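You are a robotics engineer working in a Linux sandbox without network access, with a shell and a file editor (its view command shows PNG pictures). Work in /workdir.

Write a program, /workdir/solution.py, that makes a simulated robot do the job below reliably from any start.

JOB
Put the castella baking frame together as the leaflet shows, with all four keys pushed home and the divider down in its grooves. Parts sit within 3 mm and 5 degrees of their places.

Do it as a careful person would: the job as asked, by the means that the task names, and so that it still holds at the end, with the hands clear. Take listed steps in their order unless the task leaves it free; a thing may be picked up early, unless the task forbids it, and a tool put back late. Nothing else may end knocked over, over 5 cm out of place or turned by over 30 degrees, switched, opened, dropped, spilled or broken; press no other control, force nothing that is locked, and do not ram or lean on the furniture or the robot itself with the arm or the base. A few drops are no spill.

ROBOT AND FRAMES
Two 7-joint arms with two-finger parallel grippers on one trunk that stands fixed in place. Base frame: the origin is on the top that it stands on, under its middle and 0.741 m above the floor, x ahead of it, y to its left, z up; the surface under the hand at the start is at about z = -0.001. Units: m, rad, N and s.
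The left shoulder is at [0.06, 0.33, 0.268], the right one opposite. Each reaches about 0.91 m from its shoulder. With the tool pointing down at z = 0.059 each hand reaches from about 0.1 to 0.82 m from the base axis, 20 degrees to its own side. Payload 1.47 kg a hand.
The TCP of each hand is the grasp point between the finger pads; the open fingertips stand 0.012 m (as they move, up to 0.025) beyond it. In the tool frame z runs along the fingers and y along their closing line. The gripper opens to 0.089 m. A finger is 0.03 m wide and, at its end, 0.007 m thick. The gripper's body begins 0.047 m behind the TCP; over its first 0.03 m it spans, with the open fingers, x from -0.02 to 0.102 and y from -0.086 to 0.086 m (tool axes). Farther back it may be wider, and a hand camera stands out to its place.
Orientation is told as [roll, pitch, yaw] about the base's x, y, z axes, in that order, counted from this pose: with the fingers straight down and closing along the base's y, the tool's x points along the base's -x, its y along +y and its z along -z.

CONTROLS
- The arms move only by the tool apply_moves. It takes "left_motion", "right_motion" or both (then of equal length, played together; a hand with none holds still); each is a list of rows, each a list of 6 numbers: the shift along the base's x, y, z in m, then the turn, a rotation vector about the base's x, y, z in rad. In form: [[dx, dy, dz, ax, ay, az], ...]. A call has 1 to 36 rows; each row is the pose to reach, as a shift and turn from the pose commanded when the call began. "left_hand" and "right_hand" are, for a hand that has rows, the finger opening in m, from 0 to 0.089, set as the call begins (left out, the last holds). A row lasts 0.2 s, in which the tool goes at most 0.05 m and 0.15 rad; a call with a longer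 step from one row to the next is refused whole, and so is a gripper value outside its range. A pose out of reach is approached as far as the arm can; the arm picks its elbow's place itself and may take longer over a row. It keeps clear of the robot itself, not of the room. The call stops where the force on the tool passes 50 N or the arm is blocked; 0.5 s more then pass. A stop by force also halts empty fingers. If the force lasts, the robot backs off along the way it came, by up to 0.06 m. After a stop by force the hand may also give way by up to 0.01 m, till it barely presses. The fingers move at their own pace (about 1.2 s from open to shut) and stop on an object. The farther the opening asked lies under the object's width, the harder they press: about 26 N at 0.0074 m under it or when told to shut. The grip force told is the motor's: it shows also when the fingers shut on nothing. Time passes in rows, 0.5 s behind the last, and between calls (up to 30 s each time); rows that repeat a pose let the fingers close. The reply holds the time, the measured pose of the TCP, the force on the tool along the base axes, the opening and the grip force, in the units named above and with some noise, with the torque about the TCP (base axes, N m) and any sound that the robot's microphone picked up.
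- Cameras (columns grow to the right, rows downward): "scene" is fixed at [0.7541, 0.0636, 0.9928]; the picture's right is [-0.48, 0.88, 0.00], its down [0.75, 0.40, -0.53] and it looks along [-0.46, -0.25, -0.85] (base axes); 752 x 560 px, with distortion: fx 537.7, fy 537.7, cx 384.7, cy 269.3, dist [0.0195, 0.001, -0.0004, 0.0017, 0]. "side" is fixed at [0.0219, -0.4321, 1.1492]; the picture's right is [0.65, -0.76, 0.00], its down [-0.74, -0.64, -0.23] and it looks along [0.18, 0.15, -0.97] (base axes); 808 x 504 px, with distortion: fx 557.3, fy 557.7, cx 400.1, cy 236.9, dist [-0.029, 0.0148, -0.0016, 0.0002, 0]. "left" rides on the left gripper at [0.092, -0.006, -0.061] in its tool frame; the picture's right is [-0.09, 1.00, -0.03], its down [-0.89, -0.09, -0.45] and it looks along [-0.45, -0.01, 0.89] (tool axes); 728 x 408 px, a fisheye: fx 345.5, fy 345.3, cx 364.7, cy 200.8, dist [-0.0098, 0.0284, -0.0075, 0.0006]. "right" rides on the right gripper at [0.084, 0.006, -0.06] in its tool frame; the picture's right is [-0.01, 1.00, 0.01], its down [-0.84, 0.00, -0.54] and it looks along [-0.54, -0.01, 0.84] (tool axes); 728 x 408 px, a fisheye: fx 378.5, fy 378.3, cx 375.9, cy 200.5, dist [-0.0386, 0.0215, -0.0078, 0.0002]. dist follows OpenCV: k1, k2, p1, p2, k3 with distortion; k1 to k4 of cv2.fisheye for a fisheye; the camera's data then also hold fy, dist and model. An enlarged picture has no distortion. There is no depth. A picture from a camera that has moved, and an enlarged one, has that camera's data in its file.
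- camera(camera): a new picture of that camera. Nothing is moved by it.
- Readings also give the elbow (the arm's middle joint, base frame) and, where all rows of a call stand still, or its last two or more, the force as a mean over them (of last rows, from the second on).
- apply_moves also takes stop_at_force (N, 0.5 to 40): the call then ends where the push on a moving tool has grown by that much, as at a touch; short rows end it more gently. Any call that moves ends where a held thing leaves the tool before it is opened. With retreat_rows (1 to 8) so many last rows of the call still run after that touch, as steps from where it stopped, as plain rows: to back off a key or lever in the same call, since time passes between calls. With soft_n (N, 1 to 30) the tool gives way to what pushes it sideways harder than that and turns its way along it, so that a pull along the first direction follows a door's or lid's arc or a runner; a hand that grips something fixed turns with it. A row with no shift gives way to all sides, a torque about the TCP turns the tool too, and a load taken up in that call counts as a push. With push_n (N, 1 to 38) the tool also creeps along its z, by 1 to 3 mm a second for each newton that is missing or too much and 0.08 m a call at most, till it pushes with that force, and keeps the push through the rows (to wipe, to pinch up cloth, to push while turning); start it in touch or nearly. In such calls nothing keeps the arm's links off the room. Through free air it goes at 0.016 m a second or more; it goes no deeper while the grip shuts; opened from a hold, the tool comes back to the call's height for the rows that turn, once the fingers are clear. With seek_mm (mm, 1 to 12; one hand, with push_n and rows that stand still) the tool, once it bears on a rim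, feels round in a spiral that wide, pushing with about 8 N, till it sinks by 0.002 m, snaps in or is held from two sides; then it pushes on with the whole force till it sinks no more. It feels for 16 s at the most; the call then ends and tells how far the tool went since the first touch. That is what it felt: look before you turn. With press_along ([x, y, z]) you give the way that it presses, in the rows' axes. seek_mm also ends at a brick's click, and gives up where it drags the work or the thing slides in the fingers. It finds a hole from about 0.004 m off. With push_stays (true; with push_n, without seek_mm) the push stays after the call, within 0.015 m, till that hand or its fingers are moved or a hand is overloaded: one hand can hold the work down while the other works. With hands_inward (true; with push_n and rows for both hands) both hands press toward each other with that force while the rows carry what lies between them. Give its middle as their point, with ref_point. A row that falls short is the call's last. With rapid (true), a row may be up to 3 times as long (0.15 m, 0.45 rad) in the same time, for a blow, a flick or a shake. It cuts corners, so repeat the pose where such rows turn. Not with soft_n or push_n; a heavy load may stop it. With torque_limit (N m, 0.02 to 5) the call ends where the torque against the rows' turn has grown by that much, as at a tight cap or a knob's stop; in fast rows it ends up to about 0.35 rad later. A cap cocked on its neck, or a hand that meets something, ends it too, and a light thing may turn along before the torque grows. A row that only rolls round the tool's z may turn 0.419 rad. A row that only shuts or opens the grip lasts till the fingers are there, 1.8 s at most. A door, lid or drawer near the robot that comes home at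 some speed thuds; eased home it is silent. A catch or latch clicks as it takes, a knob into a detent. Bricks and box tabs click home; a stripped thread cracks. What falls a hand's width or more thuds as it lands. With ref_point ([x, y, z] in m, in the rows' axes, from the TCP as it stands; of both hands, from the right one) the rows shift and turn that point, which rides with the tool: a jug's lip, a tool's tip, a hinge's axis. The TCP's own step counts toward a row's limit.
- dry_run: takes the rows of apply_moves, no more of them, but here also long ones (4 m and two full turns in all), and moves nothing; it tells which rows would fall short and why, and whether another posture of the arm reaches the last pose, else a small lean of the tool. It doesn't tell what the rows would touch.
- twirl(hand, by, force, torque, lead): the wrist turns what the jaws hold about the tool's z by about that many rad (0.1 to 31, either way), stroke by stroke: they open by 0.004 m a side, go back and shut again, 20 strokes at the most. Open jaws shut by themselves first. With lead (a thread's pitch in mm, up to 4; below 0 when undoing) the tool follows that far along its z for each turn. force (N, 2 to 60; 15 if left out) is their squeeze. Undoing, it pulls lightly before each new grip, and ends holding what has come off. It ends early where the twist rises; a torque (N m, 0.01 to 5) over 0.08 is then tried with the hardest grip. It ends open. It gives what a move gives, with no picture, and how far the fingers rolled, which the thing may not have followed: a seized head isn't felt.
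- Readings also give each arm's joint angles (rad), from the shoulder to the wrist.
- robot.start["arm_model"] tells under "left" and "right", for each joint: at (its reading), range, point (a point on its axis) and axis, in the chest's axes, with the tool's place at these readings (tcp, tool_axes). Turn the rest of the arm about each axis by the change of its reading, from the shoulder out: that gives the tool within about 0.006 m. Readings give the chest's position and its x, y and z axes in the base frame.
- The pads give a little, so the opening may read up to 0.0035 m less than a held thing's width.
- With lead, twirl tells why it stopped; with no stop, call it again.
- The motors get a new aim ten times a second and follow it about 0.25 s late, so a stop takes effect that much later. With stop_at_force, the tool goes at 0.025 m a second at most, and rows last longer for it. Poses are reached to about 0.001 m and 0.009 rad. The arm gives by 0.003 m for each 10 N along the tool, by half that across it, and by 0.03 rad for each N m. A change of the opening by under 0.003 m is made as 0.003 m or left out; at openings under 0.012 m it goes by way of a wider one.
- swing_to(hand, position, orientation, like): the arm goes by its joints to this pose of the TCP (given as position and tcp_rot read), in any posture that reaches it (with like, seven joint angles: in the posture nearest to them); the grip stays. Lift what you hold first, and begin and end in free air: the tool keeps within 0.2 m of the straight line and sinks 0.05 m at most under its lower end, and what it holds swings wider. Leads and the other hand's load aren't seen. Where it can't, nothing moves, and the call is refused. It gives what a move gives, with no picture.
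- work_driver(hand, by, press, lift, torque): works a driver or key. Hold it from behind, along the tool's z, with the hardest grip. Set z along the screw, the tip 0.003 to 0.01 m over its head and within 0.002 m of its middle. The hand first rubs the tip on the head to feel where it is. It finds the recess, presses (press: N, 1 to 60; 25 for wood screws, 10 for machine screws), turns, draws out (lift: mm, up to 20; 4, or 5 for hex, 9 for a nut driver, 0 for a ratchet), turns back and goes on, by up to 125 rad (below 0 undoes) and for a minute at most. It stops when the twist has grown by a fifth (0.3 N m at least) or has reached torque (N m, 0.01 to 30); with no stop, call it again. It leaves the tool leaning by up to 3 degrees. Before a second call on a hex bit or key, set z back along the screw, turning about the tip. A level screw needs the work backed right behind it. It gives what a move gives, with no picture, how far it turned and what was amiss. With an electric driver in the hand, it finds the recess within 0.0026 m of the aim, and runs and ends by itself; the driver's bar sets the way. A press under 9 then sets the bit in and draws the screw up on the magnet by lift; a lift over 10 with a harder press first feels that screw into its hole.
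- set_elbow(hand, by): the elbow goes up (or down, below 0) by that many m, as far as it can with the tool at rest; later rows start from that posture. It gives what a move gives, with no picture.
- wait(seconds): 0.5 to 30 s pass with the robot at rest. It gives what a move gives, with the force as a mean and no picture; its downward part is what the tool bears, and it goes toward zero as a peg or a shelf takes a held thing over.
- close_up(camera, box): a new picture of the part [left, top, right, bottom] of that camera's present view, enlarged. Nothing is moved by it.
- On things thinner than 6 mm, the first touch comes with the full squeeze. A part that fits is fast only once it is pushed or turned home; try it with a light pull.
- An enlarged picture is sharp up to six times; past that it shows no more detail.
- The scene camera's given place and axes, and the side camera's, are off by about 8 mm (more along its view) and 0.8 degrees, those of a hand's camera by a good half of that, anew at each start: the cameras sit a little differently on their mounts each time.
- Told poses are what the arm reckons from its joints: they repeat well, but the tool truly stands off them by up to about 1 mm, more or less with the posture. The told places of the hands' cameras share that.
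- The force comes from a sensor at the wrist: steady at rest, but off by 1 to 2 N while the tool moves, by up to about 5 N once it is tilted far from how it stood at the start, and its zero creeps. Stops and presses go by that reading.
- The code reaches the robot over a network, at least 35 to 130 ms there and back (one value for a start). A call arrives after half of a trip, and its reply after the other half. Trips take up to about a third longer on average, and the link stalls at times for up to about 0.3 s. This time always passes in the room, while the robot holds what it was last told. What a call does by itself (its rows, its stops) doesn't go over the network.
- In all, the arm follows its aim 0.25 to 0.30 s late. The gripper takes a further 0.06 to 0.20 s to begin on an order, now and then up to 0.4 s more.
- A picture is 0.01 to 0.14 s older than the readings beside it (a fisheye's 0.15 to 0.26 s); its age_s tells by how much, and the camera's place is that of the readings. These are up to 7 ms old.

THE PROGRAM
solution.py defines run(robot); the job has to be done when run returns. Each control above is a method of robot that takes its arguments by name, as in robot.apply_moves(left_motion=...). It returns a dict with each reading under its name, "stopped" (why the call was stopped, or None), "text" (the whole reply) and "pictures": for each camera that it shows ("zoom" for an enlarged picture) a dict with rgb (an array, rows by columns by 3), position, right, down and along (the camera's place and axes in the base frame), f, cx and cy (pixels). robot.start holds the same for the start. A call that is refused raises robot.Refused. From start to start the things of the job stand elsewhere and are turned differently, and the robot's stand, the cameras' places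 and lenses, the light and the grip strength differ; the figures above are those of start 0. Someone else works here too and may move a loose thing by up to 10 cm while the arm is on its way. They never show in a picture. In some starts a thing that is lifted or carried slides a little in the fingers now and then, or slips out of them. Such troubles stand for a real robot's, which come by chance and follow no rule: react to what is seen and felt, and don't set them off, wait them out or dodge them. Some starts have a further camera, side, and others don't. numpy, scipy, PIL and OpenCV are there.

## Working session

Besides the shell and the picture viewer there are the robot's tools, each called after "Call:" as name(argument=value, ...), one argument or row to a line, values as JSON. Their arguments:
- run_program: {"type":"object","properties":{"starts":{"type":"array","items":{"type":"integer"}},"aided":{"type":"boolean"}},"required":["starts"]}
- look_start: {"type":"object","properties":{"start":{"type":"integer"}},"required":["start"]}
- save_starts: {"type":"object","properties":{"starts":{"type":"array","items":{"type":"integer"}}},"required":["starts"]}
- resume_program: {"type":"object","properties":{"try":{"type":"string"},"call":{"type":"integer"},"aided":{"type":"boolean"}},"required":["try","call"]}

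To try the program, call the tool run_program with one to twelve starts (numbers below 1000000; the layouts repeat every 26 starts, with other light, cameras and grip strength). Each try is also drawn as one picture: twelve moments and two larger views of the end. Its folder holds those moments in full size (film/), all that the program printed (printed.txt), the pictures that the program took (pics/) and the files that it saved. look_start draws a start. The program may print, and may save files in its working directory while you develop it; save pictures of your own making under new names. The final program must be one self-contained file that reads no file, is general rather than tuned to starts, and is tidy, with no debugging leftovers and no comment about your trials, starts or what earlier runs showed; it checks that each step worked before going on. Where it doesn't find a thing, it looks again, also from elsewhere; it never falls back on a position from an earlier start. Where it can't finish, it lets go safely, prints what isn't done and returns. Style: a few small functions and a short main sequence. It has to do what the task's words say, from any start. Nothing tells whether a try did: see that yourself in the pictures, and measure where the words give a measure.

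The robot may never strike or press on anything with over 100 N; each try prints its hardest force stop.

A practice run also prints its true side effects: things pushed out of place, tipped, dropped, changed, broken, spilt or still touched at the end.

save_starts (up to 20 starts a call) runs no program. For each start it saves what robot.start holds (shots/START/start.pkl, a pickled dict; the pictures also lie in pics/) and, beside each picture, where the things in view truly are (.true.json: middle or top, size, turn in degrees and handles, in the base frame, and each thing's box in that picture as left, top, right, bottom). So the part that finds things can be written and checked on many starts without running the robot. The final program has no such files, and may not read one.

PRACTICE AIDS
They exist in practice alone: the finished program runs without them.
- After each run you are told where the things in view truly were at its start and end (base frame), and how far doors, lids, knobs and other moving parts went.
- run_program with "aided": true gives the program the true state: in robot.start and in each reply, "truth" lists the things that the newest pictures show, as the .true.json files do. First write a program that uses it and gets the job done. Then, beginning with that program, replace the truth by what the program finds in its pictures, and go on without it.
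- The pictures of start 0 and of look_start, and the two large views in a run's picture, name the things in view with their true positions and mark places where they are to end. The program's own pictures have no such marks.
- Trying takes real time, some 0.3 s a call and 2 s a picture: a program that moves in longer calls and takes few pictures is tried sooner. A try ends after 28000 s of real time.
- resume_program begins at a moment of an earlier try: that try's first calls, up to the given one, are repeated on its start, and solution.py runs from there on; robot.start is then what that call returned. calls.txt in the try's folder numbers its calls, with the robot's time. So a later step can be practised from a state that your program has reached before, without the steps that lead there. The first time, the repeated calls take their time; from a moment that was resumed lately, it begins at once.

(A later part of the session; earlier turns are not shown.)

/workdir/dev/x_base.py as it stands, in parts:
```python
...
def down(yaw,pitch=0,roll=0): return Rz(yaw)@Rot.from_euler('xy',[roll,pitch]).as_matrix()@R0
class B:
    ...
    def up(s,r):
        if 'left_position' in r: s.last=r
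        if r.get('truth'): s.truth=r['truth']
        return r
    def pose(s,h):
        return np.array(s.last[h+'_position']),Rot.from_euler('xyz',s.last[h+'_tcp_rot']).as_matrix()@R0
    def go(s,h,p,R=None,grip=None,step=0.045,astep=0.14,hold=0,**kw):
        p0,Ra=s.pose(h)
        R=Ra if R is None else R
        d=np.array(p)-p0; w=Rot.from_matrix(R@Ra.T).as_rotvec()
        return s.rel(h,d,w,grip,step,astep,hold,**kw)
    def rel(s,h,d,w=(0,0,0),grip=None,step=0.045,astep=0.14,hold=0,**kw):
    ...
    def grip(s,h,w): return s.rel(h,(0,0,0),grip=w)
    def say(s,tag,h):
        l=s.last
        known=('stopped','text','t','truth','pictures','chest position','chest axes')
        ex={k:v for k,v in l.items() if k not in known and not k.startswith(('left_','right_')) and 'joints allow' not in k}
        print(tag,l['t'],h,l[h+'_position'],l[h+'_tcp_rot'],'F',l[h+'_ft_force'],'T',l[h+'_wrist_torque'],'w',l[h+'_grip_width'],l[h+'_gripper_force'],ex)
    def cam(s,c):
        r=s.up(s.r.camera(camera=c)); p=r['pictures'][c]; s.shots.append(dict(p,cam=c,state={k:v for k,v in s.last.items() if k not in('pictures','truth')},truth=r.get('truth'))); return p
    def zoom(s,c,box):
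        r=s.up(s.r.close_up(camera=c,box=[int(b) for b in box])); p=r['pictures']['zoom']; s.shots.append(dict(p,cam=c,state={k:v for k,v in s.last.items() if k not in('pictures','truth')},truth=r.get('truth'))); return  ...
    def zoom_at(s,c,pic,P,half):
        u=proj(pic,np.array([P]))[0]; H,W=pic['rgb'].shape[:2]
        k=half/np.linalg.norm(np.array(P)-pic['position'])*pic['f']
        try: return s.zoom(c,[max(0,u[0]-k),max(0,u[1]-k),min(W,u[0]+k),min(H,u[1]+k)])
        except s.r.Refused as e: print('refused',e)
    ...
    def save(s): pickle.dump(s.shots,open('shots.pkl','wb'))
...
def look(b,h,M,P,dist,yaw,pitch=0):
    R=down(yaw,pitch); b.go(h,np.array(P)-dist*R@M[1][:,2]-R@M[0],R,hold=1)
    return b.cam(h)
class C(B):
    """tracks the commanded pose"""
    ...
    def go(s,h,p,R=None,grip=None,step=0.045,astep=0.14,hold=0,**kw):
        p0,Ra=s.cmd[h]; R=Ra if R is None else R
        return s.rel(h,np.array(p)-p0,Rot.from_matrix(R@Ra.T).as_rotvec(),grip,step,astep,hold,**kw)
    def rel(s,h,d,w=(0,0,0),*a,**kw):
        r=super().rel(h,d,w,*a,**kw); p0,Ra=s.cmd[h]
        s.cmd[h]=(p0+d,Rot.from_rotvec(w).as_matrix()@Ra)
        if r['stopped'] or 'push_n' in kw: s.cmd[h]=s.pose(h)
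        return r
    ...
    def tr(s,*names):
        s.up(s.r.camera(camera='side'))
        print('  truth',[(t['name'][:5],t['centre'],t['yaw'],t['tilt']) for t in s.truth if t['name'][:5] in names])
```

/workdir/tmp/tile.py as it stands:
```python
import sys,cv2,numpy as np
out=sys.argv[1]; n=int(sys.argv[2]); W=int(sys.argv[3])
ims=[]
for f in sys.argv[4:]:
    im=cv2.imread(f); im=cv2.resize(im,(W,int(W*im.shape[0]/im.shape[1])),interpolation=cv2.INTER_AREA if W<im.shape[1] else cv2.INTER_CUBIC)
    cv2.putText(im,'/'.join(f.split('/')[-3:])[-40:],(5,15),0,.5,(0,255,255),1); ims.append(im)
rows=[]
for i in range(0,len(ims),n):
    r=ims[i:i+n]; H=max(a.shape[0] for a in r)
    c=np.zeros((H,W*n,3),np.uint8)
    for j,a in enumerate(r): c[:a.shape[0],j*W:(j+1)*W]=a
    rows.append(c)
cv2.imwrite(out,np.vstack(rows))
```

Call:
run_program(
  starts=[19],
  aided=true,
)

```text
start 19: the program ran to its end; ended at 72 s after 64 calls; force stops 0; side effects: castella side is still touched; picture: runs/006_start19/film.png
truly, at the start (base frame, m): long frame side middle [0.448, 0.044, 0.042], turned 78.0 degrees; short frame end middle [0.4, -0.166, 0.042], turned 46.0 degrees; long frame side middle [0.414, 0.391, 0.042], turned 180.0 degrees; loaf divider middle [0.339, -0.214, 0.042], turned 82.0 degrees; frame key middle [0.431, -0.33, 0.056], turned 73.0 degrees; frame key middle [0.375, -0.313, 0.056], turned 73.0 degrees; short frame end middle [0.432, 0.247, 0.042], turned -26.0 degrees; frame key middle [0.318, -0.295, 0.056], turned 73.0 degrees; frame key middle [0.262, -0.278, 0.056], turned 73.0 degrees; green prep board middle [0.366, 0.059, 0.002], turned -98.0 degrees; key holder middle [0.35, -0.305, 0.031], turned 73.0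 degrees; leaflet middle [0.643, 0.022, 0.129], turned -98.0 degrees
truly, at the end (base frame, m): long frame side middle [0.33, -0.03, 0.042], turned 0.0 degrees; short frame end middle [0.4, -0.166, 0.042], turned 46.0 degrees; long frame side middle [0.414, 0.391, 0.042], turned 180.0 degrees; loaf divider middle [0.339, -0.214, 0.042], turned 82.0 degrees; frame key middle [0.431, -0.33, 0.056], turned 73.0 degrees; frame key middle [0.375, -0.313, 0.056], turned 73.0 degrees; short frame end middle [0.43, 0.25, 0.042], turned -32.0 degrees; green prep board middle [0.366, 0.059, 0.002], turned -98.0 degrees; leaflet middle [0.643, 0.022, 0.129], turned -98.0 degrees; key holder middle [0.35, -0.305, 0.031], turned 73.0 degrees
[-0.002, 0.0, 1.115] F [0.6, -0.7, 0.2] T [0.11, 0.08, -0.01] w 0.0175 28.0 {}
STOP stopped in row 5 (left hand): the held thing left the tool; the commanded pose is now the measured one
liftS 42.7 left [0.431, 0.2476, 0.1647] [0.0, 0.0, 1.115] F [0.6, 0.0, 0.0] T [0.0, 0.1, 0.0] w 0.0 16.2 {'stopped in row 5 (left hand)': 'the held thing left the tool; the commanded pose is now the measured one'}
fine [[0.5, -0.1, 0.3, 2.0, -0.0, 0.2], [-1.0, -0.1, -0.9, 2.0, 0.0, -1.8], [0.6, 0.1, 0.3, 2.0, 0.0, -1.8], [0.6, 0.1, 0.3, 2.0, 0.0, -1.8]]
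pre 55.5 left [0.4267, 0.0844, 0.0642] [0.0, -0.002, -1.569] F [0.1, -0.1, -0.1] T [0.02, 0.02, 0.0] w 0.0 19.9 {}
  truth [('long ', [0.33, -0.03, 0.042], 0.0, 0), ('short', [0.4, -0.166, 0.042], 46.0, 0), ('long ', [0.414, 0.391, 0.042], 180.0, 0), ('short', [0.43, 0.25, 0.042], -32.0, 0)]
in 57.3 left [0.4278, 0.0776, 0.064] [0.0, -0.002, -1.569] F [0.3, -0.2, 0.0] T [0.02, 0.06, 0.0] w 0.0 20.6 {}
   holder [-0.7, 0.3, 0.5]
in 58.9 left [0.4276, 0.0701, 0.0637] [0.0, -0.002, -1.569] F [0.4, -0.3, 0.4] T [0.05, 0.07, 0.0] w 0.0 20.1 {}
   holder [-0.3, 0.3, 0.4]
in 60.5 left [0.4269, 0.0636, 0.064] [0.0, -0.002, -1.569] F [0.4, -0.3, 0.0] T [0.04, 0.07, 0.0] w 0.0 20.7 {}
   holder [-0.5, 0.7, 0.3]
in 62.1 left [0.4274, 0.0563, 0.0641] [0.0, -0.002, -1.569] F [0.6, -0.2, 0.2] T [0.03, 0.1, 0.0] w 0.0 20.7 {}
   holder [-0.1, 0.5, 0.6]
in 63.7 left [0.4269, 0.0493, 0.0643] [0.0, -0.002, -1.569] F [0.7, -0.1, 0.3] T [0.02, 0.11, -0.01] w 0.0 20.3 {}
   holder [-0.3, 0.5, 0.5]
in 65.3 left [0.4271, 0.0426, 0.064] [0.0, -0.002, -1.569] F [0.5, -0.2, 0.2] T [0.03, 0.09, 0.0] w 0.0 20.1 {}
   holder [-0.5, 0.5, 0.5]
in 66.9 left [0.4269, 0.0351, 0.0642] [0.0, -0.002, -1.571] F [0.4, -0.1, 0.1] T [0.01, 0.07, 0.0] w 0.0 20.5 {}
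   holder [-0.2, 0.4, 0.5]
in 68.5 left [0.4276, 0.0283, 0.0643] [0.0, -0.002, -1.569] F [0.5, 0.0, -0.1] T [-0.01, 0.08, 0.0] w 0.0 20.4 {}
   holder [-0.1, 0.4, 0.3]
  truth [('long ', [0.33, -0.03, 0.042], 0.0, 0), ('short', [0.4, -0.166, 0.042], 46.0, 0), ('long ', [0.414, 0.391, 0.042], 180.0, 0), ('short', [0.43, 0.25, 0.042], -32.0, 0)]
open 70.0 left [0.4276, 0.0283, 0.0642] [0.0, -0.002, -1.569] F [0.6, 0.0, 0.0] T [-0.02, 0.1, 0.0] w 0.0347 0.1 {}
[-0.01, 0, 0] every row is in reach
[-0.02, 0, 0] every row is in reach
[-0.04, 0, 0] every row is in reach
[-0.06, 0, 0] every row is in reach
[-0.1, 0, 0] every row is in reach
[0, -0.02, 0] every row is in reach
[0, -0.04, 0] every row is in reach
```

```bash
cd /workdir; head -n 32 runs/005*/printed.txt | cut -c1-330
```

```text
head: cannot open 'runs/005*/printed.txt' for reading: No such file or directory
```

```bash
cd /workdir; head -n 14 runs/006*/printed.txt | cut -c1-260
```

```text
fine [[0.5, 0.0, 0.5, -3.4, -1.3, -1.2], [-0.9, 0.2, -0.7, -3.4, -1.3, 0.8], [0.6, -0.2, 0.5, 9.2, 0.0, -1.2], [-0.9, 0.0, -0.4, -2.9, 0.6, 0.8]]
gripA 13.7 right [0.449, 0.044, 0.0648] [-0.002, 0.003, -1.787] F [-0.6, 0.2, 0.0] T [0.0, -0.07, 0.0] w 0.0175 28.0 {}
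liftA 15.5 right [0.4485, 0.0436, 0.1653] [-0.002, 0.003, -1.789] F [-0.3, 0.1, -1.2] T [0.0, -0.04, 0.0] w 0.0175 28.3 {}
fine [[0.2, 0.1, 0.0, 0.0, -1.0, -4.6], [0.1, 0.0, -0.1, -0.0, -2.0, 3.6], [-0.7, -0.2, 0.2, -0.0, -2.0, 3.6], [0.3, 0.2, -0.2, 0.0, -1.0, -5.6]]
STOP stopped in row 8 (right hand): the force on the tool changed by as much as was asked; the commanded pose now lies on the row's line, as far along as the tool got
setA 24.6 right [0.3301, -0.0301, 0.0648] [0.002, 0.002, -3.136] F [-0.6, 0.1, 0.0] T [-0.02, -0.19, 0.0] w 0.0175 27.9 {'stopped in row 8 (right hand)': "the force on the tool changed by as much as was asked; the commanded pose now lies on the row's line, as 
  truth [('long ', [0.33, -0.03, 0.042], 0.0, 0), ('long ', [0.414, 0.391, 0.042], 180.0, 0)]
[ 0.4794  0.     -0.8776]
fine [[0.8, 0.0, 0.4, -4.4, -6.0, -0.8], [-0.2, -0.1, -0.5, 1.8, 1.0, -0.6], [-0.3, -0.1, 0.4, 1.8, 1.0, -0.6], [-0.2, 0.0, -0.5, 1.8, 1.0, -0.6]]
holdA 34.0 right [0.3002, -0.0302, 0.065] [0.002, 0.501, -3.14] F [-0.4, -0.4, 1.6] T [-0.07, -0.03, -0.03] w 0.0175 27.4 {}
  truth [('long ', [0.33, -0.03, 0.042], 0.0, 0), ('long ', [0.414, 0.391, 0.042], 180.0, 0)]
fine [[0.7, -0.1, 0.7, 3.6, -4.0, 6.4], [-0.8, -0.4, 0.4, -1.8, 3.1, -2.6], [0.1, 0.4, -0.5, -1.8, 3.1, -2.6], [0.0, 0.3, -0.6, -1.8, 3.1, -2.6]]
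gripS 41.4 left [0.431, 0.2477, 0.0649] [-0.002, 0.0, 1.115] F [0.6, -0.7, 0.2] T [0.11, 0.08, -0.01] w 0.0175 28.0 {}
STOP stopped in row 5 (left hand): the held thing left the tool; the commanded pose is now the measured one
```

View /workdir/runs/006_start19/film.png

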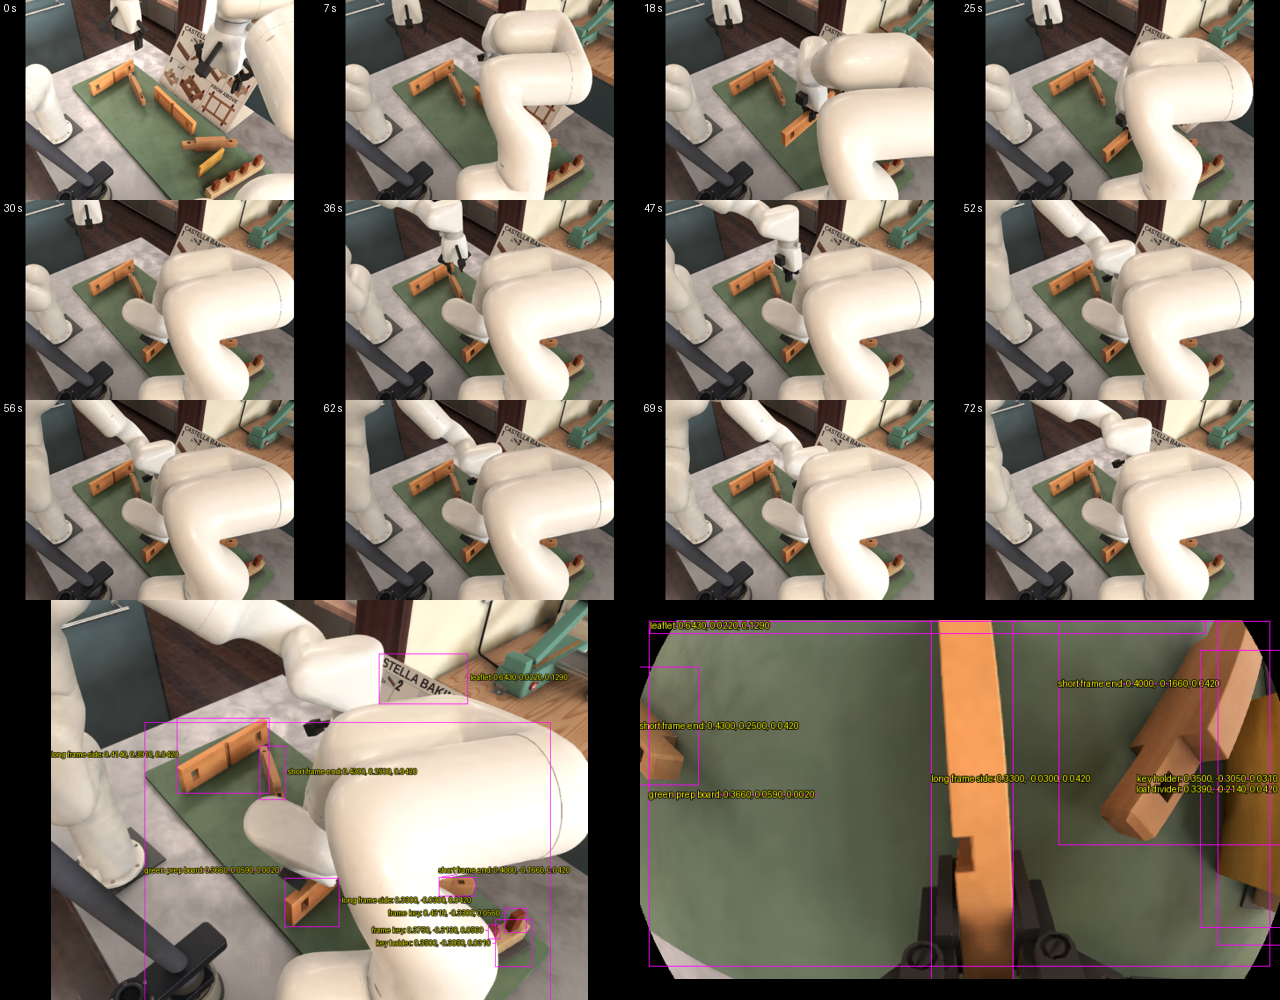

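```bash
cd /workdir; cat > dev/x2.py <<'E'
def U(a): return np.array([np.cos(a),np.sin(a),0])
Z=np.array([0,0,1.])
def near(b,name,xy):
    for c in('side','left','right'):
        T=[t for t in b.r.camera(camera=c)['truth'] if t['name'][:4]==name and np.hypot(*(np.array(t['centre'][:2])-xy))<.03]
        if T: return T[0]
def pick(b,h,name,xy,yaw,depth,off=0):
    for i in range(3):
        t=near(b,name,xy); a=np.radians(t['yaw']+(0 if name=='long' else 90)); a=yaw+(a-yaw+np.pi/2)%np.pi-np.pi/2
        P=np.r_[t['centre'][:2],t['foot_top_z'][1]-depth]+U(a)*off
        b.go(h,P+Z*.12,down(a),grip=.04); b.go(h,P,down(a)); b.grip(h,0)
        if not b.rel(h,Z*.12,hold=3)['stopped']: return
        print(near(b,name,xy)); b.go(h,P+Z*.12)
def run(robot):
    b=C(robot); s=0.973; top=0.0765
    b.go('right',[0.35,-0.3,0.3],down(-.5)); b.go('left',[0.35,0.4,0.3],down(1))
    pick(b,'right','long',[.448,.044],-1.8,.012)
    A=np.array([0.33,-0.03,top-0.012])
    b.go('right',A+Z*.1,down(-np.pi+.001)); b.go('right',A,down(-np.pi))
    def hold(dx,pitch):
        b.grip('right',.04); b.rel('right',Z*.06); Rh=down(-np.pi,pitch)
        b.go('right',A+[dx,0,0.06],Rh); b.go('right',A+[dx,0,0],Rh); b.grip('right',0)
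    def push(P,R,n=7):
        b.go('left',P+Z*.12,R); b.go('left',P,R); b.say('pre','left')
        for i in range(n):
            b.rel('left',[0,-.0078,0],step=.003,hold=2); print(b.last['left_position'],b.last['left_ft_force'],b.last['left_wrist_torque'],b.last['right_ft_force'],[k for k in b.last if 'sound' in k or 'hear' in k])
        b.tr('long ','short'); b.grip('left',.035); b.rel('left',Z*.12)
    hold(-.03,.5)
    pick(b,'left','shor',[.432,.247],1.1,.012)
    P=A+[.1*s,(.009+.1035)*s+.005,0]
    for w in (np.pi/2,np.pi,1.5*np.pi): b.go('left',P+[0,.08,.12],down(w))
    push(P,down(w)); b.go('left',[.3,.35,.25],down(np.pi));  b.go('left',[.3,.35,.25],down(np.pi/2))
    b.grip('right',.04); b.rel('right',Z*.15); b.go('right',b.cmd['right'][0],down(-np.pi))
    pick(b,'right','shor',[.4,-.166],-3.9,.012)
    P=A+[-.1*s,(.009+.1035)*s+.005,0]
    b.go('right',P+Z*.12,down(np.pi/2)); b.go('right',P); b.grip('right',.04); b.rel('right',Z*.12); b.go('right',A+Z*.08,down(np.pi))
    hold(.03,-.5)
    for w in (np.pi,1.5*np.pi): b.go('left',P+[0,.08,.12],down(w))
    b.go('left',P+Z*.12,grip=.04); b.go('left',P); b.grip('left',0); push(P,down(w))
    b.go('left',[.3,.35,.25],down(np.pi))
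    t=near(b,'long',[.414,.391]); pick(b,'left','long',[.414,.391],np.pi,.012)
    P=A+[0,(.018+.11+.0485)*s+.005,0]; hold(.06,-.6)
    push(P,down(np.pi)); b.go('left',[.3,.45,.3])
    b.grip('right',.04); b.rel('right',Z*.15); b.go('right',b.cmd['right'][0],down(-np.pi)); b.cam('right'); b.tr('long ','short')
    b.go('right',b.cmd['right'][0],down(-1.6))
    for xy,sx in(([.262,-.278],1),([.318,-.295],-1)):
        pick(b,'right','fram',xy,-.3,-.006)
        P=A+[sx*.1*s,-(.009+.011)*s,0]; P[2]=top-.02*s+.0857*s+.006+.004
        b.go('right',P+Z*.07,down(np.pi/2-.001 if 0 else -1.6)); b.go('right',P+Z*.07,down(-3.1)); b.go('right',P+Z*.07,down(np.pi/2)); b.go('right',P); b.cam('right')
        for d in (.006,.006,.01,.006,.004,.003,.002,.002,.002,.002,.002,.002,.002,.002):
            b.rel('right',-Z*d,step=.003,hold=2); b.say('key','right')
            if b.last['right_ft_force'][2]>30: break
        b.grip('right',.03); b.rel('right',Z*.12); print([t for t in robot.camera(camera='right')['truth'] if t['name'][:4]=='fram' and t['centre'][1]>-.1])
        b.go('right',b.cmd['right'][0],down(-3.1));b.go('right',b.cmd['right'][0],down(-1.6))
    pick(b,'right','loaf',[.339,-.214],-.1,0)
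    P=A+[0,.064*s,.012+.07*s+.004]
    b.go('right',P+Z*.06,down(-np.pi/2)); b.go('right',P); b.cam('right')
    for d in (.006,.004,.01,.01,.01,.01,.01,.006,.004,.002,.002):
        b.rel('right',-Z*d,step=.003,hold=2); b.say('div','right')
        if b.last['right_ft_force'][2]>30: break
    b.grip('right',.03); b.rel('right',Z*.2); b.cam('right'); b.zoom('right',[200,30,560,380])
    b.save()
E
cat dev/x_base.py dev/x2.py > solution.py
```

```text
(no output)
```

Call:
run_program(
  starts=[19],
  aided=true,
)

```text
start 19: the program ran to its end; ended at 268 s after 181 calls; force stops 0; side effects: none; picture: runs/007_start19/film.png
truly, at the start (base frame, m): long frame side middle [0.448, 0.044, 0.042], turned 78.0 degrees; short frame end middle [0.4, -0.166, 0.042], turned 46.0 degrees; long frame side middle [0.414, 0.391, 0.042], turned 180.0 degrees; loaf divider middle [0.339, -0.214, 0.042], turned 82.0 degrees; frame key middle [0.431, -0.33, 0.056], turned 73.0 degrees; frame key middle [0.375, -0.313, 0.056], turned 73.0 degrees; short frame end middle [0.432, 0.247, 0.042], turned -26.0 degrees; frame key middle [0.318, -0.295, 0.056], turned 73.0 degrees; frame key middle [0.262, -0.278, 0.056], turned 73.0 degrees; green prep board middle [0.366, 0.059, 0.002], turned -98.0 degrees; key holder middle [0.35, -0.305, 0.031], turned 73.0 degrees; leaflet middle [0.643, 0.022, 0.129], turned -98.0 degrees
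truly, at the end (base frame, m): long frame side middle [0.318, -0.027, 0.042], turned -2.0 degrees; short frame end middle [0.224, 0.039, 0.042], turned -3.0 degrees; long frame side middle [0.325, 0.1, 0.042], turned 178.0 degrees; loaf divider middle [0.332, 0.036, 0.111], turned 0.0 degrees; frame key middle [0.431, -0.33, 0.056], turned 73.0 degrees; frame key middle [0.375, -0.313, 0.056], turned 73.0 degrees; short frame end middle [0.418, 0.034, 0.042], turned 177.0 degrees; frame key middle [0.266, -0.101, 0.015], turned 39.0 degrees; frame key middle [0.396, -0.091, 0.015], turned -103.0 degrees; green prep board middle [0.366, 0.059, 0.002], turned -98.0 degrees; leaflet middle [0.643, 0.022, 0.129], turned -98.0 degrees; key holder middle [0.35, -0.305, 0.031], turned 73.0 degrees
] w 0.0135 27.7 {}
key 219.4 right [0.2325, -0.0488, 0.1185] [0.002, 0.003, 1.572] F [0.1, 0.6, 0.1] T [-0.1, 0.02, 0.01] w 0.0135 27.8 {}
key 220.6 right [0.2325, -0.0492, 0.1152] [0.002, 0.003, 1.572] F [0.0, 0.4, -0.2] T [-0.08, 0.01, 0.0] w 0.0135 27.6 {}
key 221.8 right [0.2325, -0.0494, 0.1133] [0.002, 0.003, 1.572] F [-0.1, 0.4, -0.1] T [-0.06, -0.01, 0.0] w 0.0135 27.7 {}
key 222.9 right [0.2324, -0.0491, 0.1115] [0.002, 0.003, 1.572] F [-0.1, 0.4, -0.1] T [-0.06, -0.01, 0.01] w 0.0135 27.9 {}
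key 224.1 right [0.2326, -0.0492, 0.1091] [0.002, 0.003, 1.572] F [-0.2, 0.3, 0.2] T [-0.04, -0.03, 0.0] w 0.0135 28.1 {}
key 225.3 right [0.2324, -0.0493, 0.1079] [0.002, 0.003, 1.572] F [-0.1, 0.3, 0.2] T [-0.05, -0.02, 0.01] w 0.0135 27.8 {}
key 226.5 right [0.2324, -0.0492, 0.1063] [0.002, 0.002, 1.572] F [-0.2, 0.2, 1.9] T [-0.04, 0.0, 0.01] w 0.0135 27.9 {}
key 227.7 right [0.2329, -0.049, 0.1064] [0.003, 0.002, 1.574] F [-1.0, -1.5, 7.9] T [-0.09, 0.08, 0.03] w 0.0135 27.7 {}
key 228.9 right [0.2331, -0.0487, 0.1063] [0.002, 0.0, 1.572] F [-0.7, -1.8, 9.8] T [-0.04, 0.09, 0.02] w 0.0135 27.9 {}
key 230.1 right [0.2341, -0.0478, 0.1058] [0.002, -0.002, 1.574] F [-1.5, -3.0, 14.5] T [-0.07, 0.11, 0.04] w 0.0135 27.7 {}
[{'name': 'frame key', 'centre': [0.396, -0.091, 0.015], 'size': [0.014, 0.022, 0.083], 'yaw': -102.0, 'tilt': 90, 'foot_top_z': [0.008, 0.022]}]
div 251.6 right [0.3304, 0.0336, 0.1451] [0.004, 0.004, -1.569] F [-0.1, 1.1, 3.6] T [-0.21, 0.01, -0.02] w 0.0096 27.8 {}
div 253.0 right [0.3312, 0.0343, 0.1448] [0.002, 0.002, -1.571] F [-1.0, -1.0, 10.2] T [-0.03, 0.05, 0.07] w 0.0096 28.0 {}
div 254.8 right [0.332, 0.036, 0.1446] [0.003, 0.011, -1.572] F [-4.8, -4.4, 27.0] T [-0.23, 0.24, -0.06] w 0.0099 27.8 {}
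div 256.6 right [0.3316, 0.0373, 0.1351] [0.005, 0.016, -1.571] F [-4.3, -2.2, 27.3] T [-0.13, 0.21, -0.06] w 0.0099 28.0 {}
div 258.4 right [0.3318, 0.0384, 0.1256] [0.005, 0.018, -1.571] F [-4.0, -0.5, 27.7] T [-0.09, 0.22, -0.04] w 0.0096 27.6 {}
div 260.2 right [0.3318, 0.039, 0.1155] [0.007, 0.017, -1.569] F [-3.9, -0.9, 27.8] T [-0.13, 0.22, -0.03] w 0.0096 28.1 {}
div 262.0 right [0.3321, 0.0395, 0.106] [0.005, 0.017, -1.569] F [-4.7, -0.1, 27.7] T [-0.07, 0.23, -0.03] w 0.0096 27.9 {}
div 263.4 right [0.3322, 0.039, 0.0993] [0.009, 0.019, -1.569] F [-3.3, 0.7, 27.0] T [-0.01, 0.14, -0.03] w 0.0096 27.9 {}
div 264.8 right [0.3322, 0.0394, 0.0986] [0.009, 0.018, -1.569] F [-4.8, -0.6, 32.2] T [-0.26, 0.2, 0.0] w 0.0096 27.8 {}
```

```bash
cd /workdir; head -n 48 $(ls -d runs/* | tail -1)/printed.txt | cut -c1-230
```

```text
pre 36.5 left [0.4276, 0.0839, 0.065] [0.0, -0.002, -1.571] F [0.5, -0.5, -0.7] T [0.07, 0.07, 0.0] w 0.0175 27.4 {}
[0.4275, 0.0766, 0.0647] [0.5, -0.1, -1.0] [0.01, 0.09, 0.0] [-0.5, -0.2, 0.7] []
[0.4273, 0.069, 0.0642] [0.4, 0.2, -0.7] [-0.03, 0.08, -0.01] [-0.3, 0.2, 0.3] []
[0.4271, 0.0613, 0.0642] [0.4, 0.1, -0.5] [-0.01, 0.07, -0.01] [-0.1, 0.3, 0.4] []
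[0.4272, 0.0531, 0.0643] [-0.3, -0.3, 0.6] [0.07, 0.15, -0.14] [1.0, 0.5, 0.6] []
[0.4267, 0.0453, 0.0641] [0.1, 0.0, -0.7] [0.0, 0.02, 0.0] [-0.2, 0.3, 0.4] []
[0.4272, 0.0374, 0.0642] [0.5, -0.3, -0.9] [0.04, 0.09, 0.0] [-0.3, 0.4, 0.3] []
[0.4275, 0.0303, 0.064] [0.5, 2.0, -0.3] [0.0, 0.07, 0.0] [-0.7, -2.9, 2.3] []
  truth [('long ', [0.33, -0.031, 0.042], -1.0, 0), ('short', [0.4, -0.166, 0.042], 46.0, 0), ('long ', [0.414, 0.391, 0.042], 180.0, 0), ('short', [0.428, 0.03, 0.042], 180.0, 0)]
pre 95.2 left [0.2325, 0.0843, 0.065] [-0.002, 0.004, -1.569] F [0.5, -0.4, -0.9] T [0.04, 0.08, 0.0] w 0.0175 28.6 {}
[0.2322, 0.0763, 0.0647] [0.8, -0.1, -0.4] [-0.01, 0.11, 0.01] [0.1, 0.1, 0.0] []
[0.2327, 0.0688, 0.0647] [0.7, -0.3, -0.8] [0.02, 0.09, 0.02] [-0.1, 0.1, -0.1] []
[0.2327, 0.061, 0.0648] [0.4, 0.2, 1.8] [0.19, 0.1, 0.01] [0.3, 0.2, -0.1] []
[0.2326, 0.0533, 0.0648] [0.8, -0.2, -0.5] [-0.03, 0.09, 0.01] [0.0, 0.3, -0.2] []
[0.2326, 0.0455, 0.0647] [0.3, 1.0, 3.2] [0.29, 0.13, 0.07] [-0.1, 0.3, -0.3] []
[0.2323, 0.0376, 0.0646] [0.6, 0.0, -1.0] [0.01, 0.07, 0.01] [-0.2, 0.0, -0.3] []
[0.2326, 0.0304, 0.0647] [1.0, 2.9, 0.2] [-0.03, 0.05, 0.05] [0.0, -2.6, 0.1] []
  truth [('long ', [0.33, -0.031, 0.042], 1.0, 0), ('short', [0.232, 0.03, 0.042], 0.0, 0), ('long ', [0.414, 0.391, 0.042], 180.0, 0), ('short', [0.427, 0.033, 0.042], 180.0, 0)]
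pre 127.1 left [0.3304, 0.1479, 0.0651] [0.0, -0.002, -3.14] F [0.0, 0.0, -1.5] T [-0.01, 0.01, 0.0] w 0.0175 27.4 {}
[0.3296, 0.1388, 0.0644] [0.8, 0.0, -0.9] [0.05, 0.01, 0.02] [0.6, 0.1, 0.0] []
[0.33, 0.1309, 0.0644] [0.2, 0.4, -0.5] [-0.01, -0.08, 0.03] [0.2, 0.0, -0.3] []
[0.3298, 0.1234, 0.0643] [1.1, -0.1, -1.7] [0.01, 0.19, 0.0] [0.0, 0.3, -0.2] []
[0.3293, 0.1154, 0.0647] [0.7, -0.4, -2.1] [0.06, 0.16, 0.0] [0.0, 0.1, 0.0] []
[0.3301, 0.1081, 0.0645] [0.4, -0.2, -1.4] [0.02, 0.09, -0.01] [0.1, 0.0, -0.2] []
[0.33, 0.1004, 0.0645] [0.5, 0.2, -0.9] [0.01, 0.0, 0.0] [0.3, 0.2, -0.4] []
[0.3296, 0.0936, 0.0643] [1.0, 2.7, -1.9] [0.04, 0.12, 0.06] [-0.1, -3.0, -0.3] []
  truth [('long ', [0.331, -0.032, 0.042], 0.0, 0), ('short', [0.233, 0.03, 0.042], 0.0, 0), ('long ', [0.33, 0.093, 0.042], -180.0, 0), ('short', [0.428, 0.032, 0.042], -180.0, 0)]
  truth [('long ', [0.331, -0.03, 0.042], 0.0, 0), ('short', [0.234, 0.033, 0.042], 0.0, 0), ('long ', [0.33, 0.095, 0.042], -180.0, 0), ('short', [0.428, 0.033, 0.042], -180.0, 0)]
STOP stopped in row 10 (right hand): the held thing left the tool; the commanded pose is now the measured one
key 170.2 right [0.4268, -0.0491, 0.1444] [-0.002, 0.002, 1.574] F [-0.1, 0.3, 0.2] T [-0.05, -0.02, 0.0] w 0.0 21.1 {}
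key 171.6 right [0.4269, -0.0491, 0.1384] [-0.002, 0.002, 1.574] F [0.0, 0.3, 0.0] T [-0.05, 0.0, 0.0] w 0.0 22.3 {}
key 173.4 right [0.4271, -0.049, 0.1283] [-0.002, 0.002, 1.574] F [-0.1, 0.2, -0.1] T [-0.04, -0.03, 0.01] w 0.0 21.4 {}
key 174.8 right [0.4272, -0.0493, 0.1228] [-0.002, 0.002, 1.574] F [0.0, 0.1, 0.1] T [-0.03, 0.0, 0.0] w 0.0 21.8 {}
key 176.2 right [0.4271, -0.0494, 0.1184] [-0.002, 0.002, 1.574] F [-0.2, 0.4, 0.1] T [-0.06, -0.04, 0.0] w 0.0 21.4 {}
key 177.3 right [0.4273, -0.0496, 0.1153] [-0.002, 0.002, 1.574] F [0.0, 0.2, 0.1] T [-0.03, -0.01, 0.01] w 0.0 21.4 {}
key 178.5 right [0.4273, -0.0496, 0.1139] [-0.002, 0.002, 1.574] F [0.1, 0.5, 0.0] T [-0.07, 0.0, 0.01] w 0.0 21.4 {}
key 179.7 right [0.4274, -0.0494, 0.1121] [-0.002, 0.002, 1.574] F [-0.2, 0.0, 0.0] T [-0.01, -0.03, 0.0] w 0.0 21.5 {}
key 180.9 right [0.4272, -0.0497, 0.1099] [-0.002, 0.002, 1.574] F [-0.2, 0.5, 0.0] T [-0.07, -0.02, 0.0] w 0.0 21.7 {}
key 182.1 right [0.4272, -0.0496, 0.1077] [-0.002, 0.002, 1.574] F [-0.1, 0.2, 0.0] T [-0.04, -0.02, 0.0] w 0.0 21.4 {}
key 183.3 right [0.4274, -0.0495, 0.1057] [-0.002, 0.002, 1.574] F [0.0, 0.2, 0.1] T [-0.04, 0.01, 0.0] w 0.0 21.5 {}
key 184.5 right [0.4272, -0.0497, 0.1035] [-0.002, 0.002, 1.574] F [0.0, 0.4, 0.0] T [-0.07, 0.0, 0.01] w 0.0 21.6 {}
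key 185.7 right [0.4271, -0.0495, 0.1015] [-0.002, 0.002, 1.574] F [0.1, 0.4, -0.1] T [-0.07, 0.02, 0.01] w 0.0 21.6 {}
key 186.9 right [0.4274, -0.0496, 0.1007] [-0.002, 0.0, 1.574] F [0.2, 0.3, 2.4] T [-0.04, 0.02, 0.01] w 0.0 22.1 {}
[{'name': 'frame key', 'centre': [0.396, -0.091, 0.015], 'size': [0.014, 0.022, 0.083], 'yaw': -101.0, 'tilt': 90, 'foot_top_z': [0.008, 0.022]}]
key 213.4 right [0.2322, -0.0494, 0.1442] [0.002, 0.003, 1.572] F [-0.1, 0.7, 0.0] T [-0.1, -0.01, 0.0] w 0.0135 27.5 {}
key 214.8 right [0.2324, -0.049, 0.1388] [0.002, 0.003, 1.572] F [0.0, 0.3, 0.1] T [-0.04, -0.01, 0.0] w 0.0135 28.2 {}
key 216.6 right [0.2326, -0.0494, 0.1289] [0.002, 0.003, 1.572] F [0.0, 0.4, 0.0] T [-0.06, 0.0, 0.0] w 0.0135 27.9 {}
key 218.0 right [0.2322, -0.0495, 0.123] [0.002, 0.003, 1.572] F [0.0, 0.3, 0.1] T [-0.05, 0.0, 0.0] w 0.0135 27.7 {}
```

```bash
cd /workdir/runs/007_start19; ls film pics/*.png | tr '\n' ' '; tail -32 calls.txt | tr '\n' ';'; python3 /workdir/tmp/tile.py /workdir/tmp/a.jpg 3 600 $(ls pics/*.png | tail -9)
```

```text
pics/000_left.png pics/000_right.png pics/000_scene.png pics/000_side.png pics/003_side.png pics/018_side.png pics/039_side.png pics/049_side.png pics/085_side.png pics/090_side.png pics/091_side.png pics/114_side.png pics/122_right.png pics/123_side.png pics/126_side.png pics/137_right.png pics/156_right.png pics/159_side.png pics/170_right.png pics/188_right.png pics/192_side.png pics/200_right.png pics/213_right.png pics/214_zoom.png  film: 00_0s.png 01_19s.png 02_37s.png 03_57s.png 04_77s.png 05_95s.png 06_120s.png 07_142s.png 08_168s.png 09_198s.png 10_236s.png 11_268s.png 150 224.1 s apply_moves;151 225.3 s apply_moves;152 226.5 s apply_moves;153 227.7 s apply_moves;154 228.9 s apply_moves;155 230.1 s apply_moves;156 231.8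 s apply_moves;157 233.0 s apply_moves;158 233.0 s camera;159 236.0 s apply_moves;160 238.8 s apply_moves;161 238.9 s camera;162 241.7 s apply_moves;163 242.9 s apply_moves;164 244.5 s apply_moves;165 246.3 s apply_moves;166 249.1 s apply_moves;167 250.1 s apply_moves;168 250.1 s camera;169 251.6 s apply_moves;170 253.0 s apply_moves;171 254.8 s apply_moves;172 256.6 s apply_moves;173 258.4 s apply_moves;174 260.2 s apply_moves;175 262.0 s apply_moves;176 263.4 s apply_moves;177 264.8 s apply_moves;178 266.6 s apply_moves;179 268.2 s apply_moves;180 268.2 s camera;181 268.3 s close_up;
```

View /workdir/tmp/a.jpg

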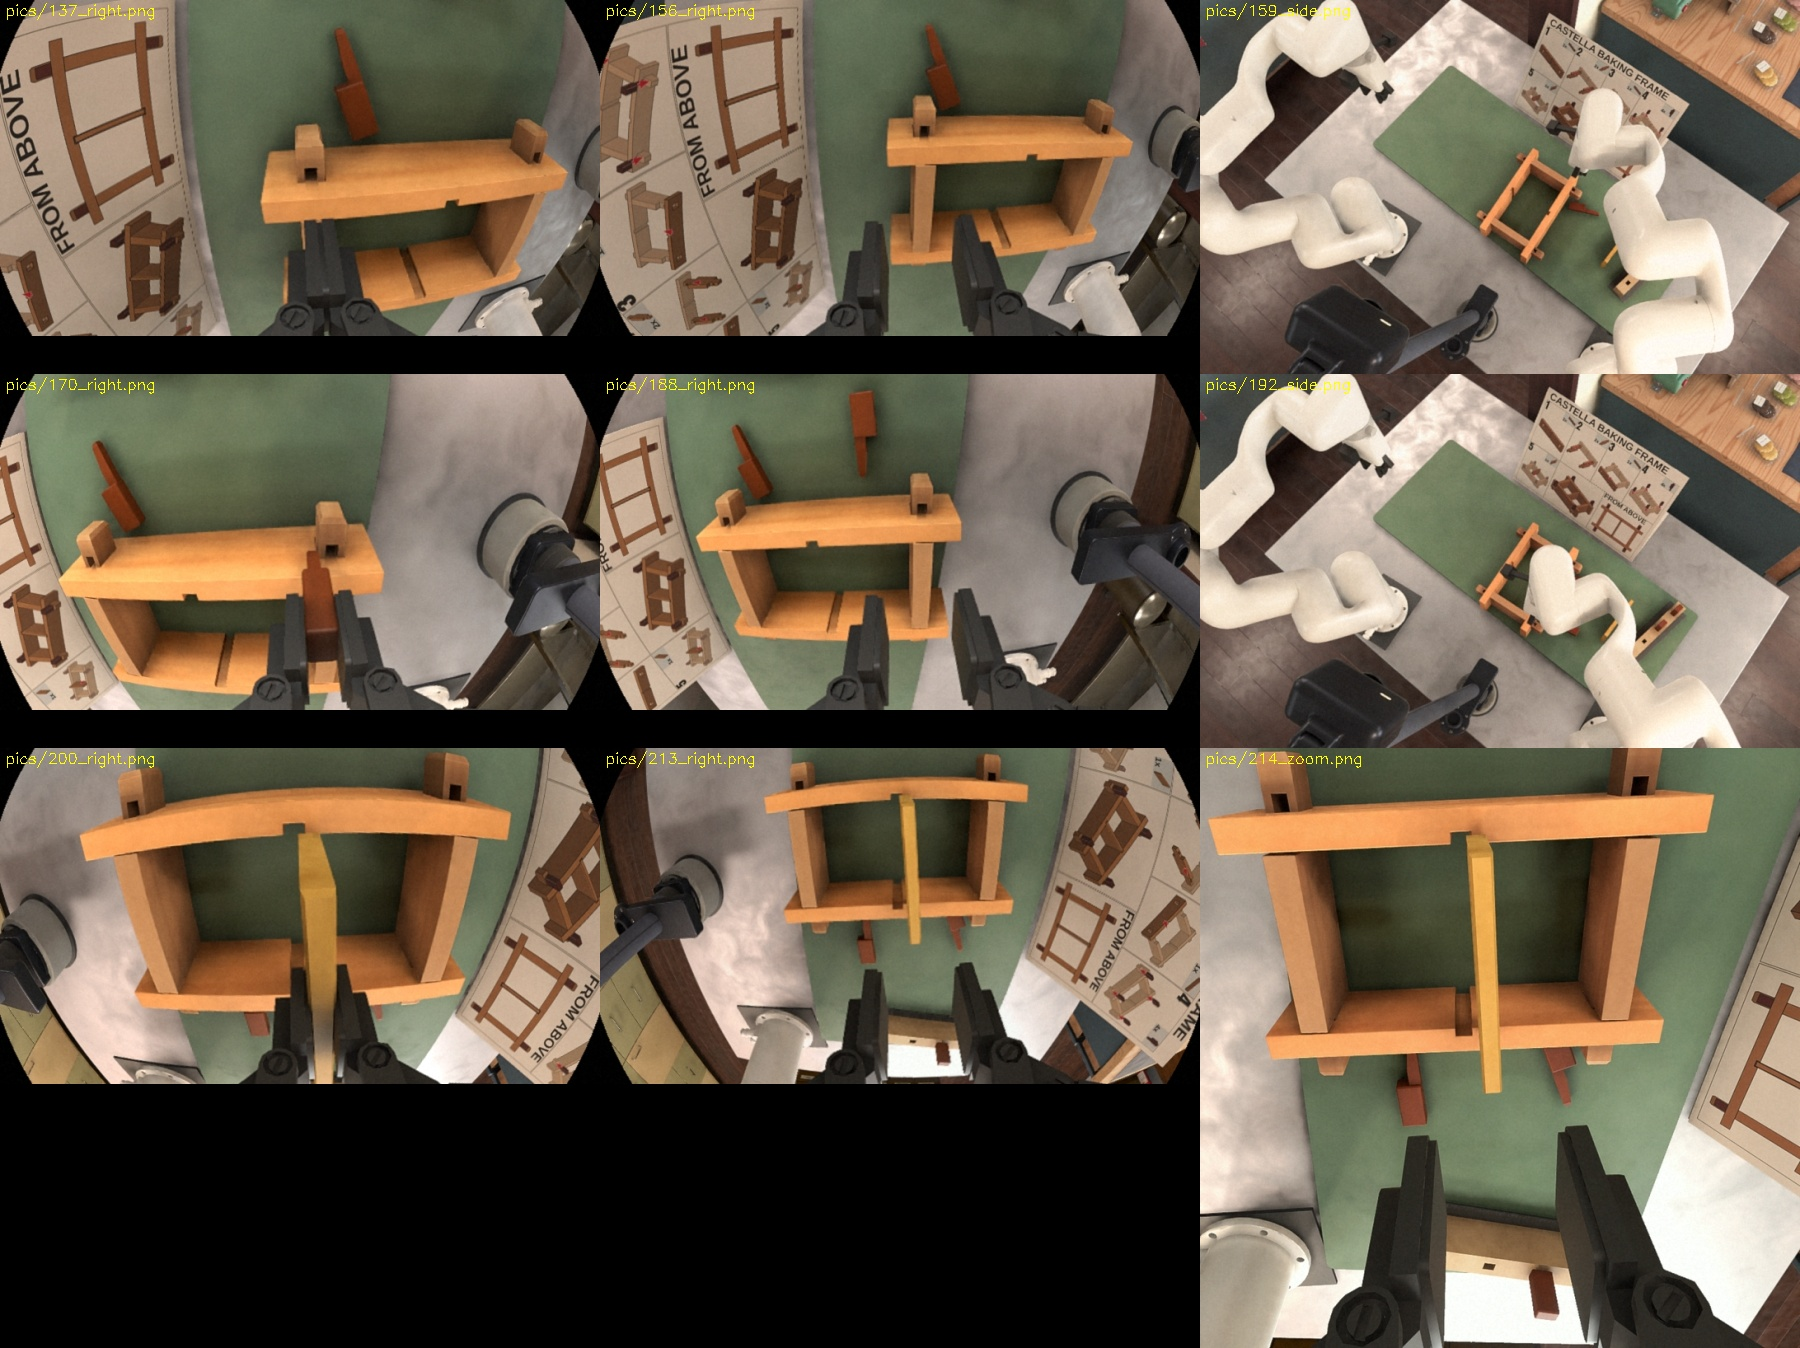

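```bash
cd /workdir; grep -n camera runs/007_start19/calls.txt | tr '\n' ';'; cat > dev/x3.py <<'E'
def U(a): return np.array([np.cos(a),np.sin(a),0])
Z=np.array([0,0,1.])
def run(robot):
    b=C(robot); s=0.973; top=0.0765
    b.up(robot.wait(seconds=.5)); b.cmd={h:b.pose(h) for h in b.cmd}
    p,R=b.pose('left'); c=b.cam('left'); M=R.T@(c['position']-p),R.T@np.array([c['right'],c['down'],c['along']]).T
    b.go('right',b.cmd['right'][0],down(-1.6))
    def pick(P,a):
        P=np.array(P); b.go('right',P+Z*.12,down(a),grip=.04); b.go('right',P,down(a)); b.grip('right',0); b.rel('right',Z*.1)
    for xy,sx in(([.318,-.295],-1),([.375,-.313],1)):
        pick(xy+[.098+.008],-.3)
        P=np.array([.331+sx*.1*s,-.030-(.009+.011)*s,top-.02*s+.0857*s+.008+.004])
        b.go('right',P+Z*.05,down(-np.pi/2)); b.go('right',P,hold=2); b.cam('right'); b.zoom('right',[290,200,490,400])
        if b.last['right_grip_width']<.005: b.rel('right',Z*.06); continue
        for d in (.006,.006,.01,.006,.004,.003,.002,.002,.002,.002,.002,.002,.002,.002,.002):
            b.rel('right',-Z*d,step=.003,hold=2); b.say('key','right')
            if b.last['right_ft_force'][2]>24: break
        b.rel('right',Z*.0003*b.last['right_ft_force'][2]); b.rel('right',Z*.002,hold=2); b.say('pull','right'); b.rel('right',-Z*.002)
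        b.grip('right',.03); b.rel('right',Z*.1); print([t for t in robot.camera(camera='right')['truth'] if t['name'][:4]=='fram' and t['centre'][1]>-.1])
    pick([.339,-.214,top],-.14)
    b.go('right',[0.3,-0.1,0.25],down(-.14)); b.go('right',[0.3,-0.1,0.25],down(0))
    P=np.array([0.3,-0.1,0.21])
    b.go('left',[.3,.35,.35],down(1.5*np.pi))
    p=look(b,'left',M,P,0.36,-1.57,-1.0)
    b.zoom_at('left',p,P,0.07); b.zoom_at('left',p,P+[0,0,0.14],0.2)
    b.go('right',[0.3,-0.1,0.25],down(-1.57),hold=3);  b.zoom_at('left',p,P,0.06); b.zoom_at('left',p,P+[0,0,0.14],0.2)
    b.save()
E
cat dev/x_base.py dev/x3.py > solution.py
```

```text
3:3 3.8 s camera;15:15 20.8 s camera;32:32 47.8 s camera;40:40 60.7 s camera;69:69 106.5 s camera;73:73 111.9 s camera;74:74 112.0 s camera;93:93 139.1 s camera;100:100 148.9 s camera;101:101 149.0 s camera;103:103 152.1 s camera;112:112 168.8 s camera;129:129 189.5 s camera;132:132 195.4 s camera;141:141 212.0 s camera;158:158 233.0 s camera;161:161 238.9 s camera;168:168 250.1 s camera;180:180 268.2 s camera;
```

Call:
resume_program(
  try="runs/007_start19",
  call=101,
  aided=true,
)

```text
start 19: the program ran to its end; ended at 214 s after 49 calls; force stops 0; side effects: castella divider is still touched; picture: runs/008_start19/film.png
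truly, at the start (base frame, m): long frame side middle [0.448, 0.044, 0.042], turned 78.0 degrees; short frame end middle [0.4, -0.166, 0.042], turned 46.0 degrees; long frame side middle [0.414, 0.391, 0.042], turned 180.0 degrees; loaf divider middle [0.339, -0.214, 0.042], turned 82.0 degrees; frame key middle [0.431, -0.33, 0.056], turned 73.0 degrees; frame key middle [0.375, -0.313, 0.056], turned 73.0 degrees; short frame end middle [0.432, 0.247, 0.042], turned -26.0 degrees; frame key middle [0.318, -0.295, 0.056], turned 73.0 degrees; frame key middle [0.262, -0.278, 0.056], turned 73.0 degrees; green prep board middle [0.366, 0.059, 0.002], turned -98.0 degrees; key holder middle [0.35, -0.305, 0.031], turned 73.0 degrees; leaflet middle [0.643, 0.022, 0.129], turned -98.0 degrees
truly, at the end (base frame, m): long frame side middle [0.332, -0.036, 0.042], turned 0.0 degrees; short frame end middle [0.234, 0.028, 0.042], turned 0.0 degrees; long frame side middle [0.331, 0.091, 0.042], turned -179.0 degrees; loaf divider middle [0.3, -0.1, 0.215], turned 0.0 degrees; frame key middle [0.431, -0.33, 0.056], turned 73.0 degrees; frame key middle [0.405, -0.109, 0.015], turned 24.0 degrees; short frame end middle [0.429, 0.03, 0.042], turned -179.0 degrees; frame key middle [0.272, -0.1, 0.015], turned 113.0 degrees; frame key middle [0.262, -0.278, 0.056], turned 73.0 degrees; green prep board middle [0.366, 0.059, 0.002], turned -98.0 degrees; key holder middle [0.35, -0.305, 0.031], turned 73.0 degrees; leaflet middle [0.643, 0.022, 0.129], turned -98.0 degrees
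STOP stopped in row 10 (right hand): the held thing left the tool; the commanded pose is now the measured one
key 176.8 right [0.4284, -0.0496, 0.1477] [0.002, -0.002, -1.569] F [-0.5, -0.4, 2.6] T [-0.1, 0.01, 0.0] w 0.0135 28.3 {}
key 178.2 right [0.4294, -0.0484, 0.1468] [0.005, -0.002, -1.569] F [-1.7, -1.4, 12.3] T [-0.3, 0.1, -0.01] w 0.0135 28.3 {}
key 180.0 right [0.4293, -0.0485, 0.1365] [0.005, -0.002, -1.569] F [-1.3, -0.5, 10.3] T [-0.34, 0.03, -0.03] w 0.0135 27.4 {}
key 181.4 right [0.4296, -0.0486, 0.1307] [0.007, -0.002, -1.569] F [-0.9, -1.0, 10.9] T [-0.33, 0.03, 0.0] w 0.0135 28.3 {}
key 182.8 right [0.4299, -0.048, 0.1273] [0.007, -0.002, -1.569] F [-0.4, -1.1, 11.6] T [-0.32, 0.07, 0.0] w 0.0135 28.4 {}
key 184.0 right [0.4299, -0.0468, 0.1269] [0.007, 0.003, -1.569] F [-2.3, -0.6, 17.4] T [-0.27, 0.18, -0.02] w 0.0135 27.7 {}
key 185.2 right [0.4301, -0.0464, 0.1268] [0.005, 0.005, -1.569] F [-4.3, -0.6, 19.5] T [-0.24, 0.19, -0.06] w 0.0135 27.9 {}
key 186.4 right [0.4303, -0.0458, 0.1268] [0.005, 0.007, -1.569] F [-4.3, -0.3, 22.3] T [-0.21, 0.2, -0.07] w 0.0135 28.2 {}
key 187.6 right [0.4303, -0.0446, 0.1264] [0.005, 0.01, -1.571] F [-5.2, 0.3, 25.4] T [-0.16, 0.27, -0.1] w 0.0135 28.0 {}
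pull 189.6 right [0.4281, -0.0489, 0.1207] [0.0, 0.0, -1.569] F [-0.1, 0.4, -0.1] T [-0.06, -0.02, 0.0] w 0.0135 28.1 {}
[]
```

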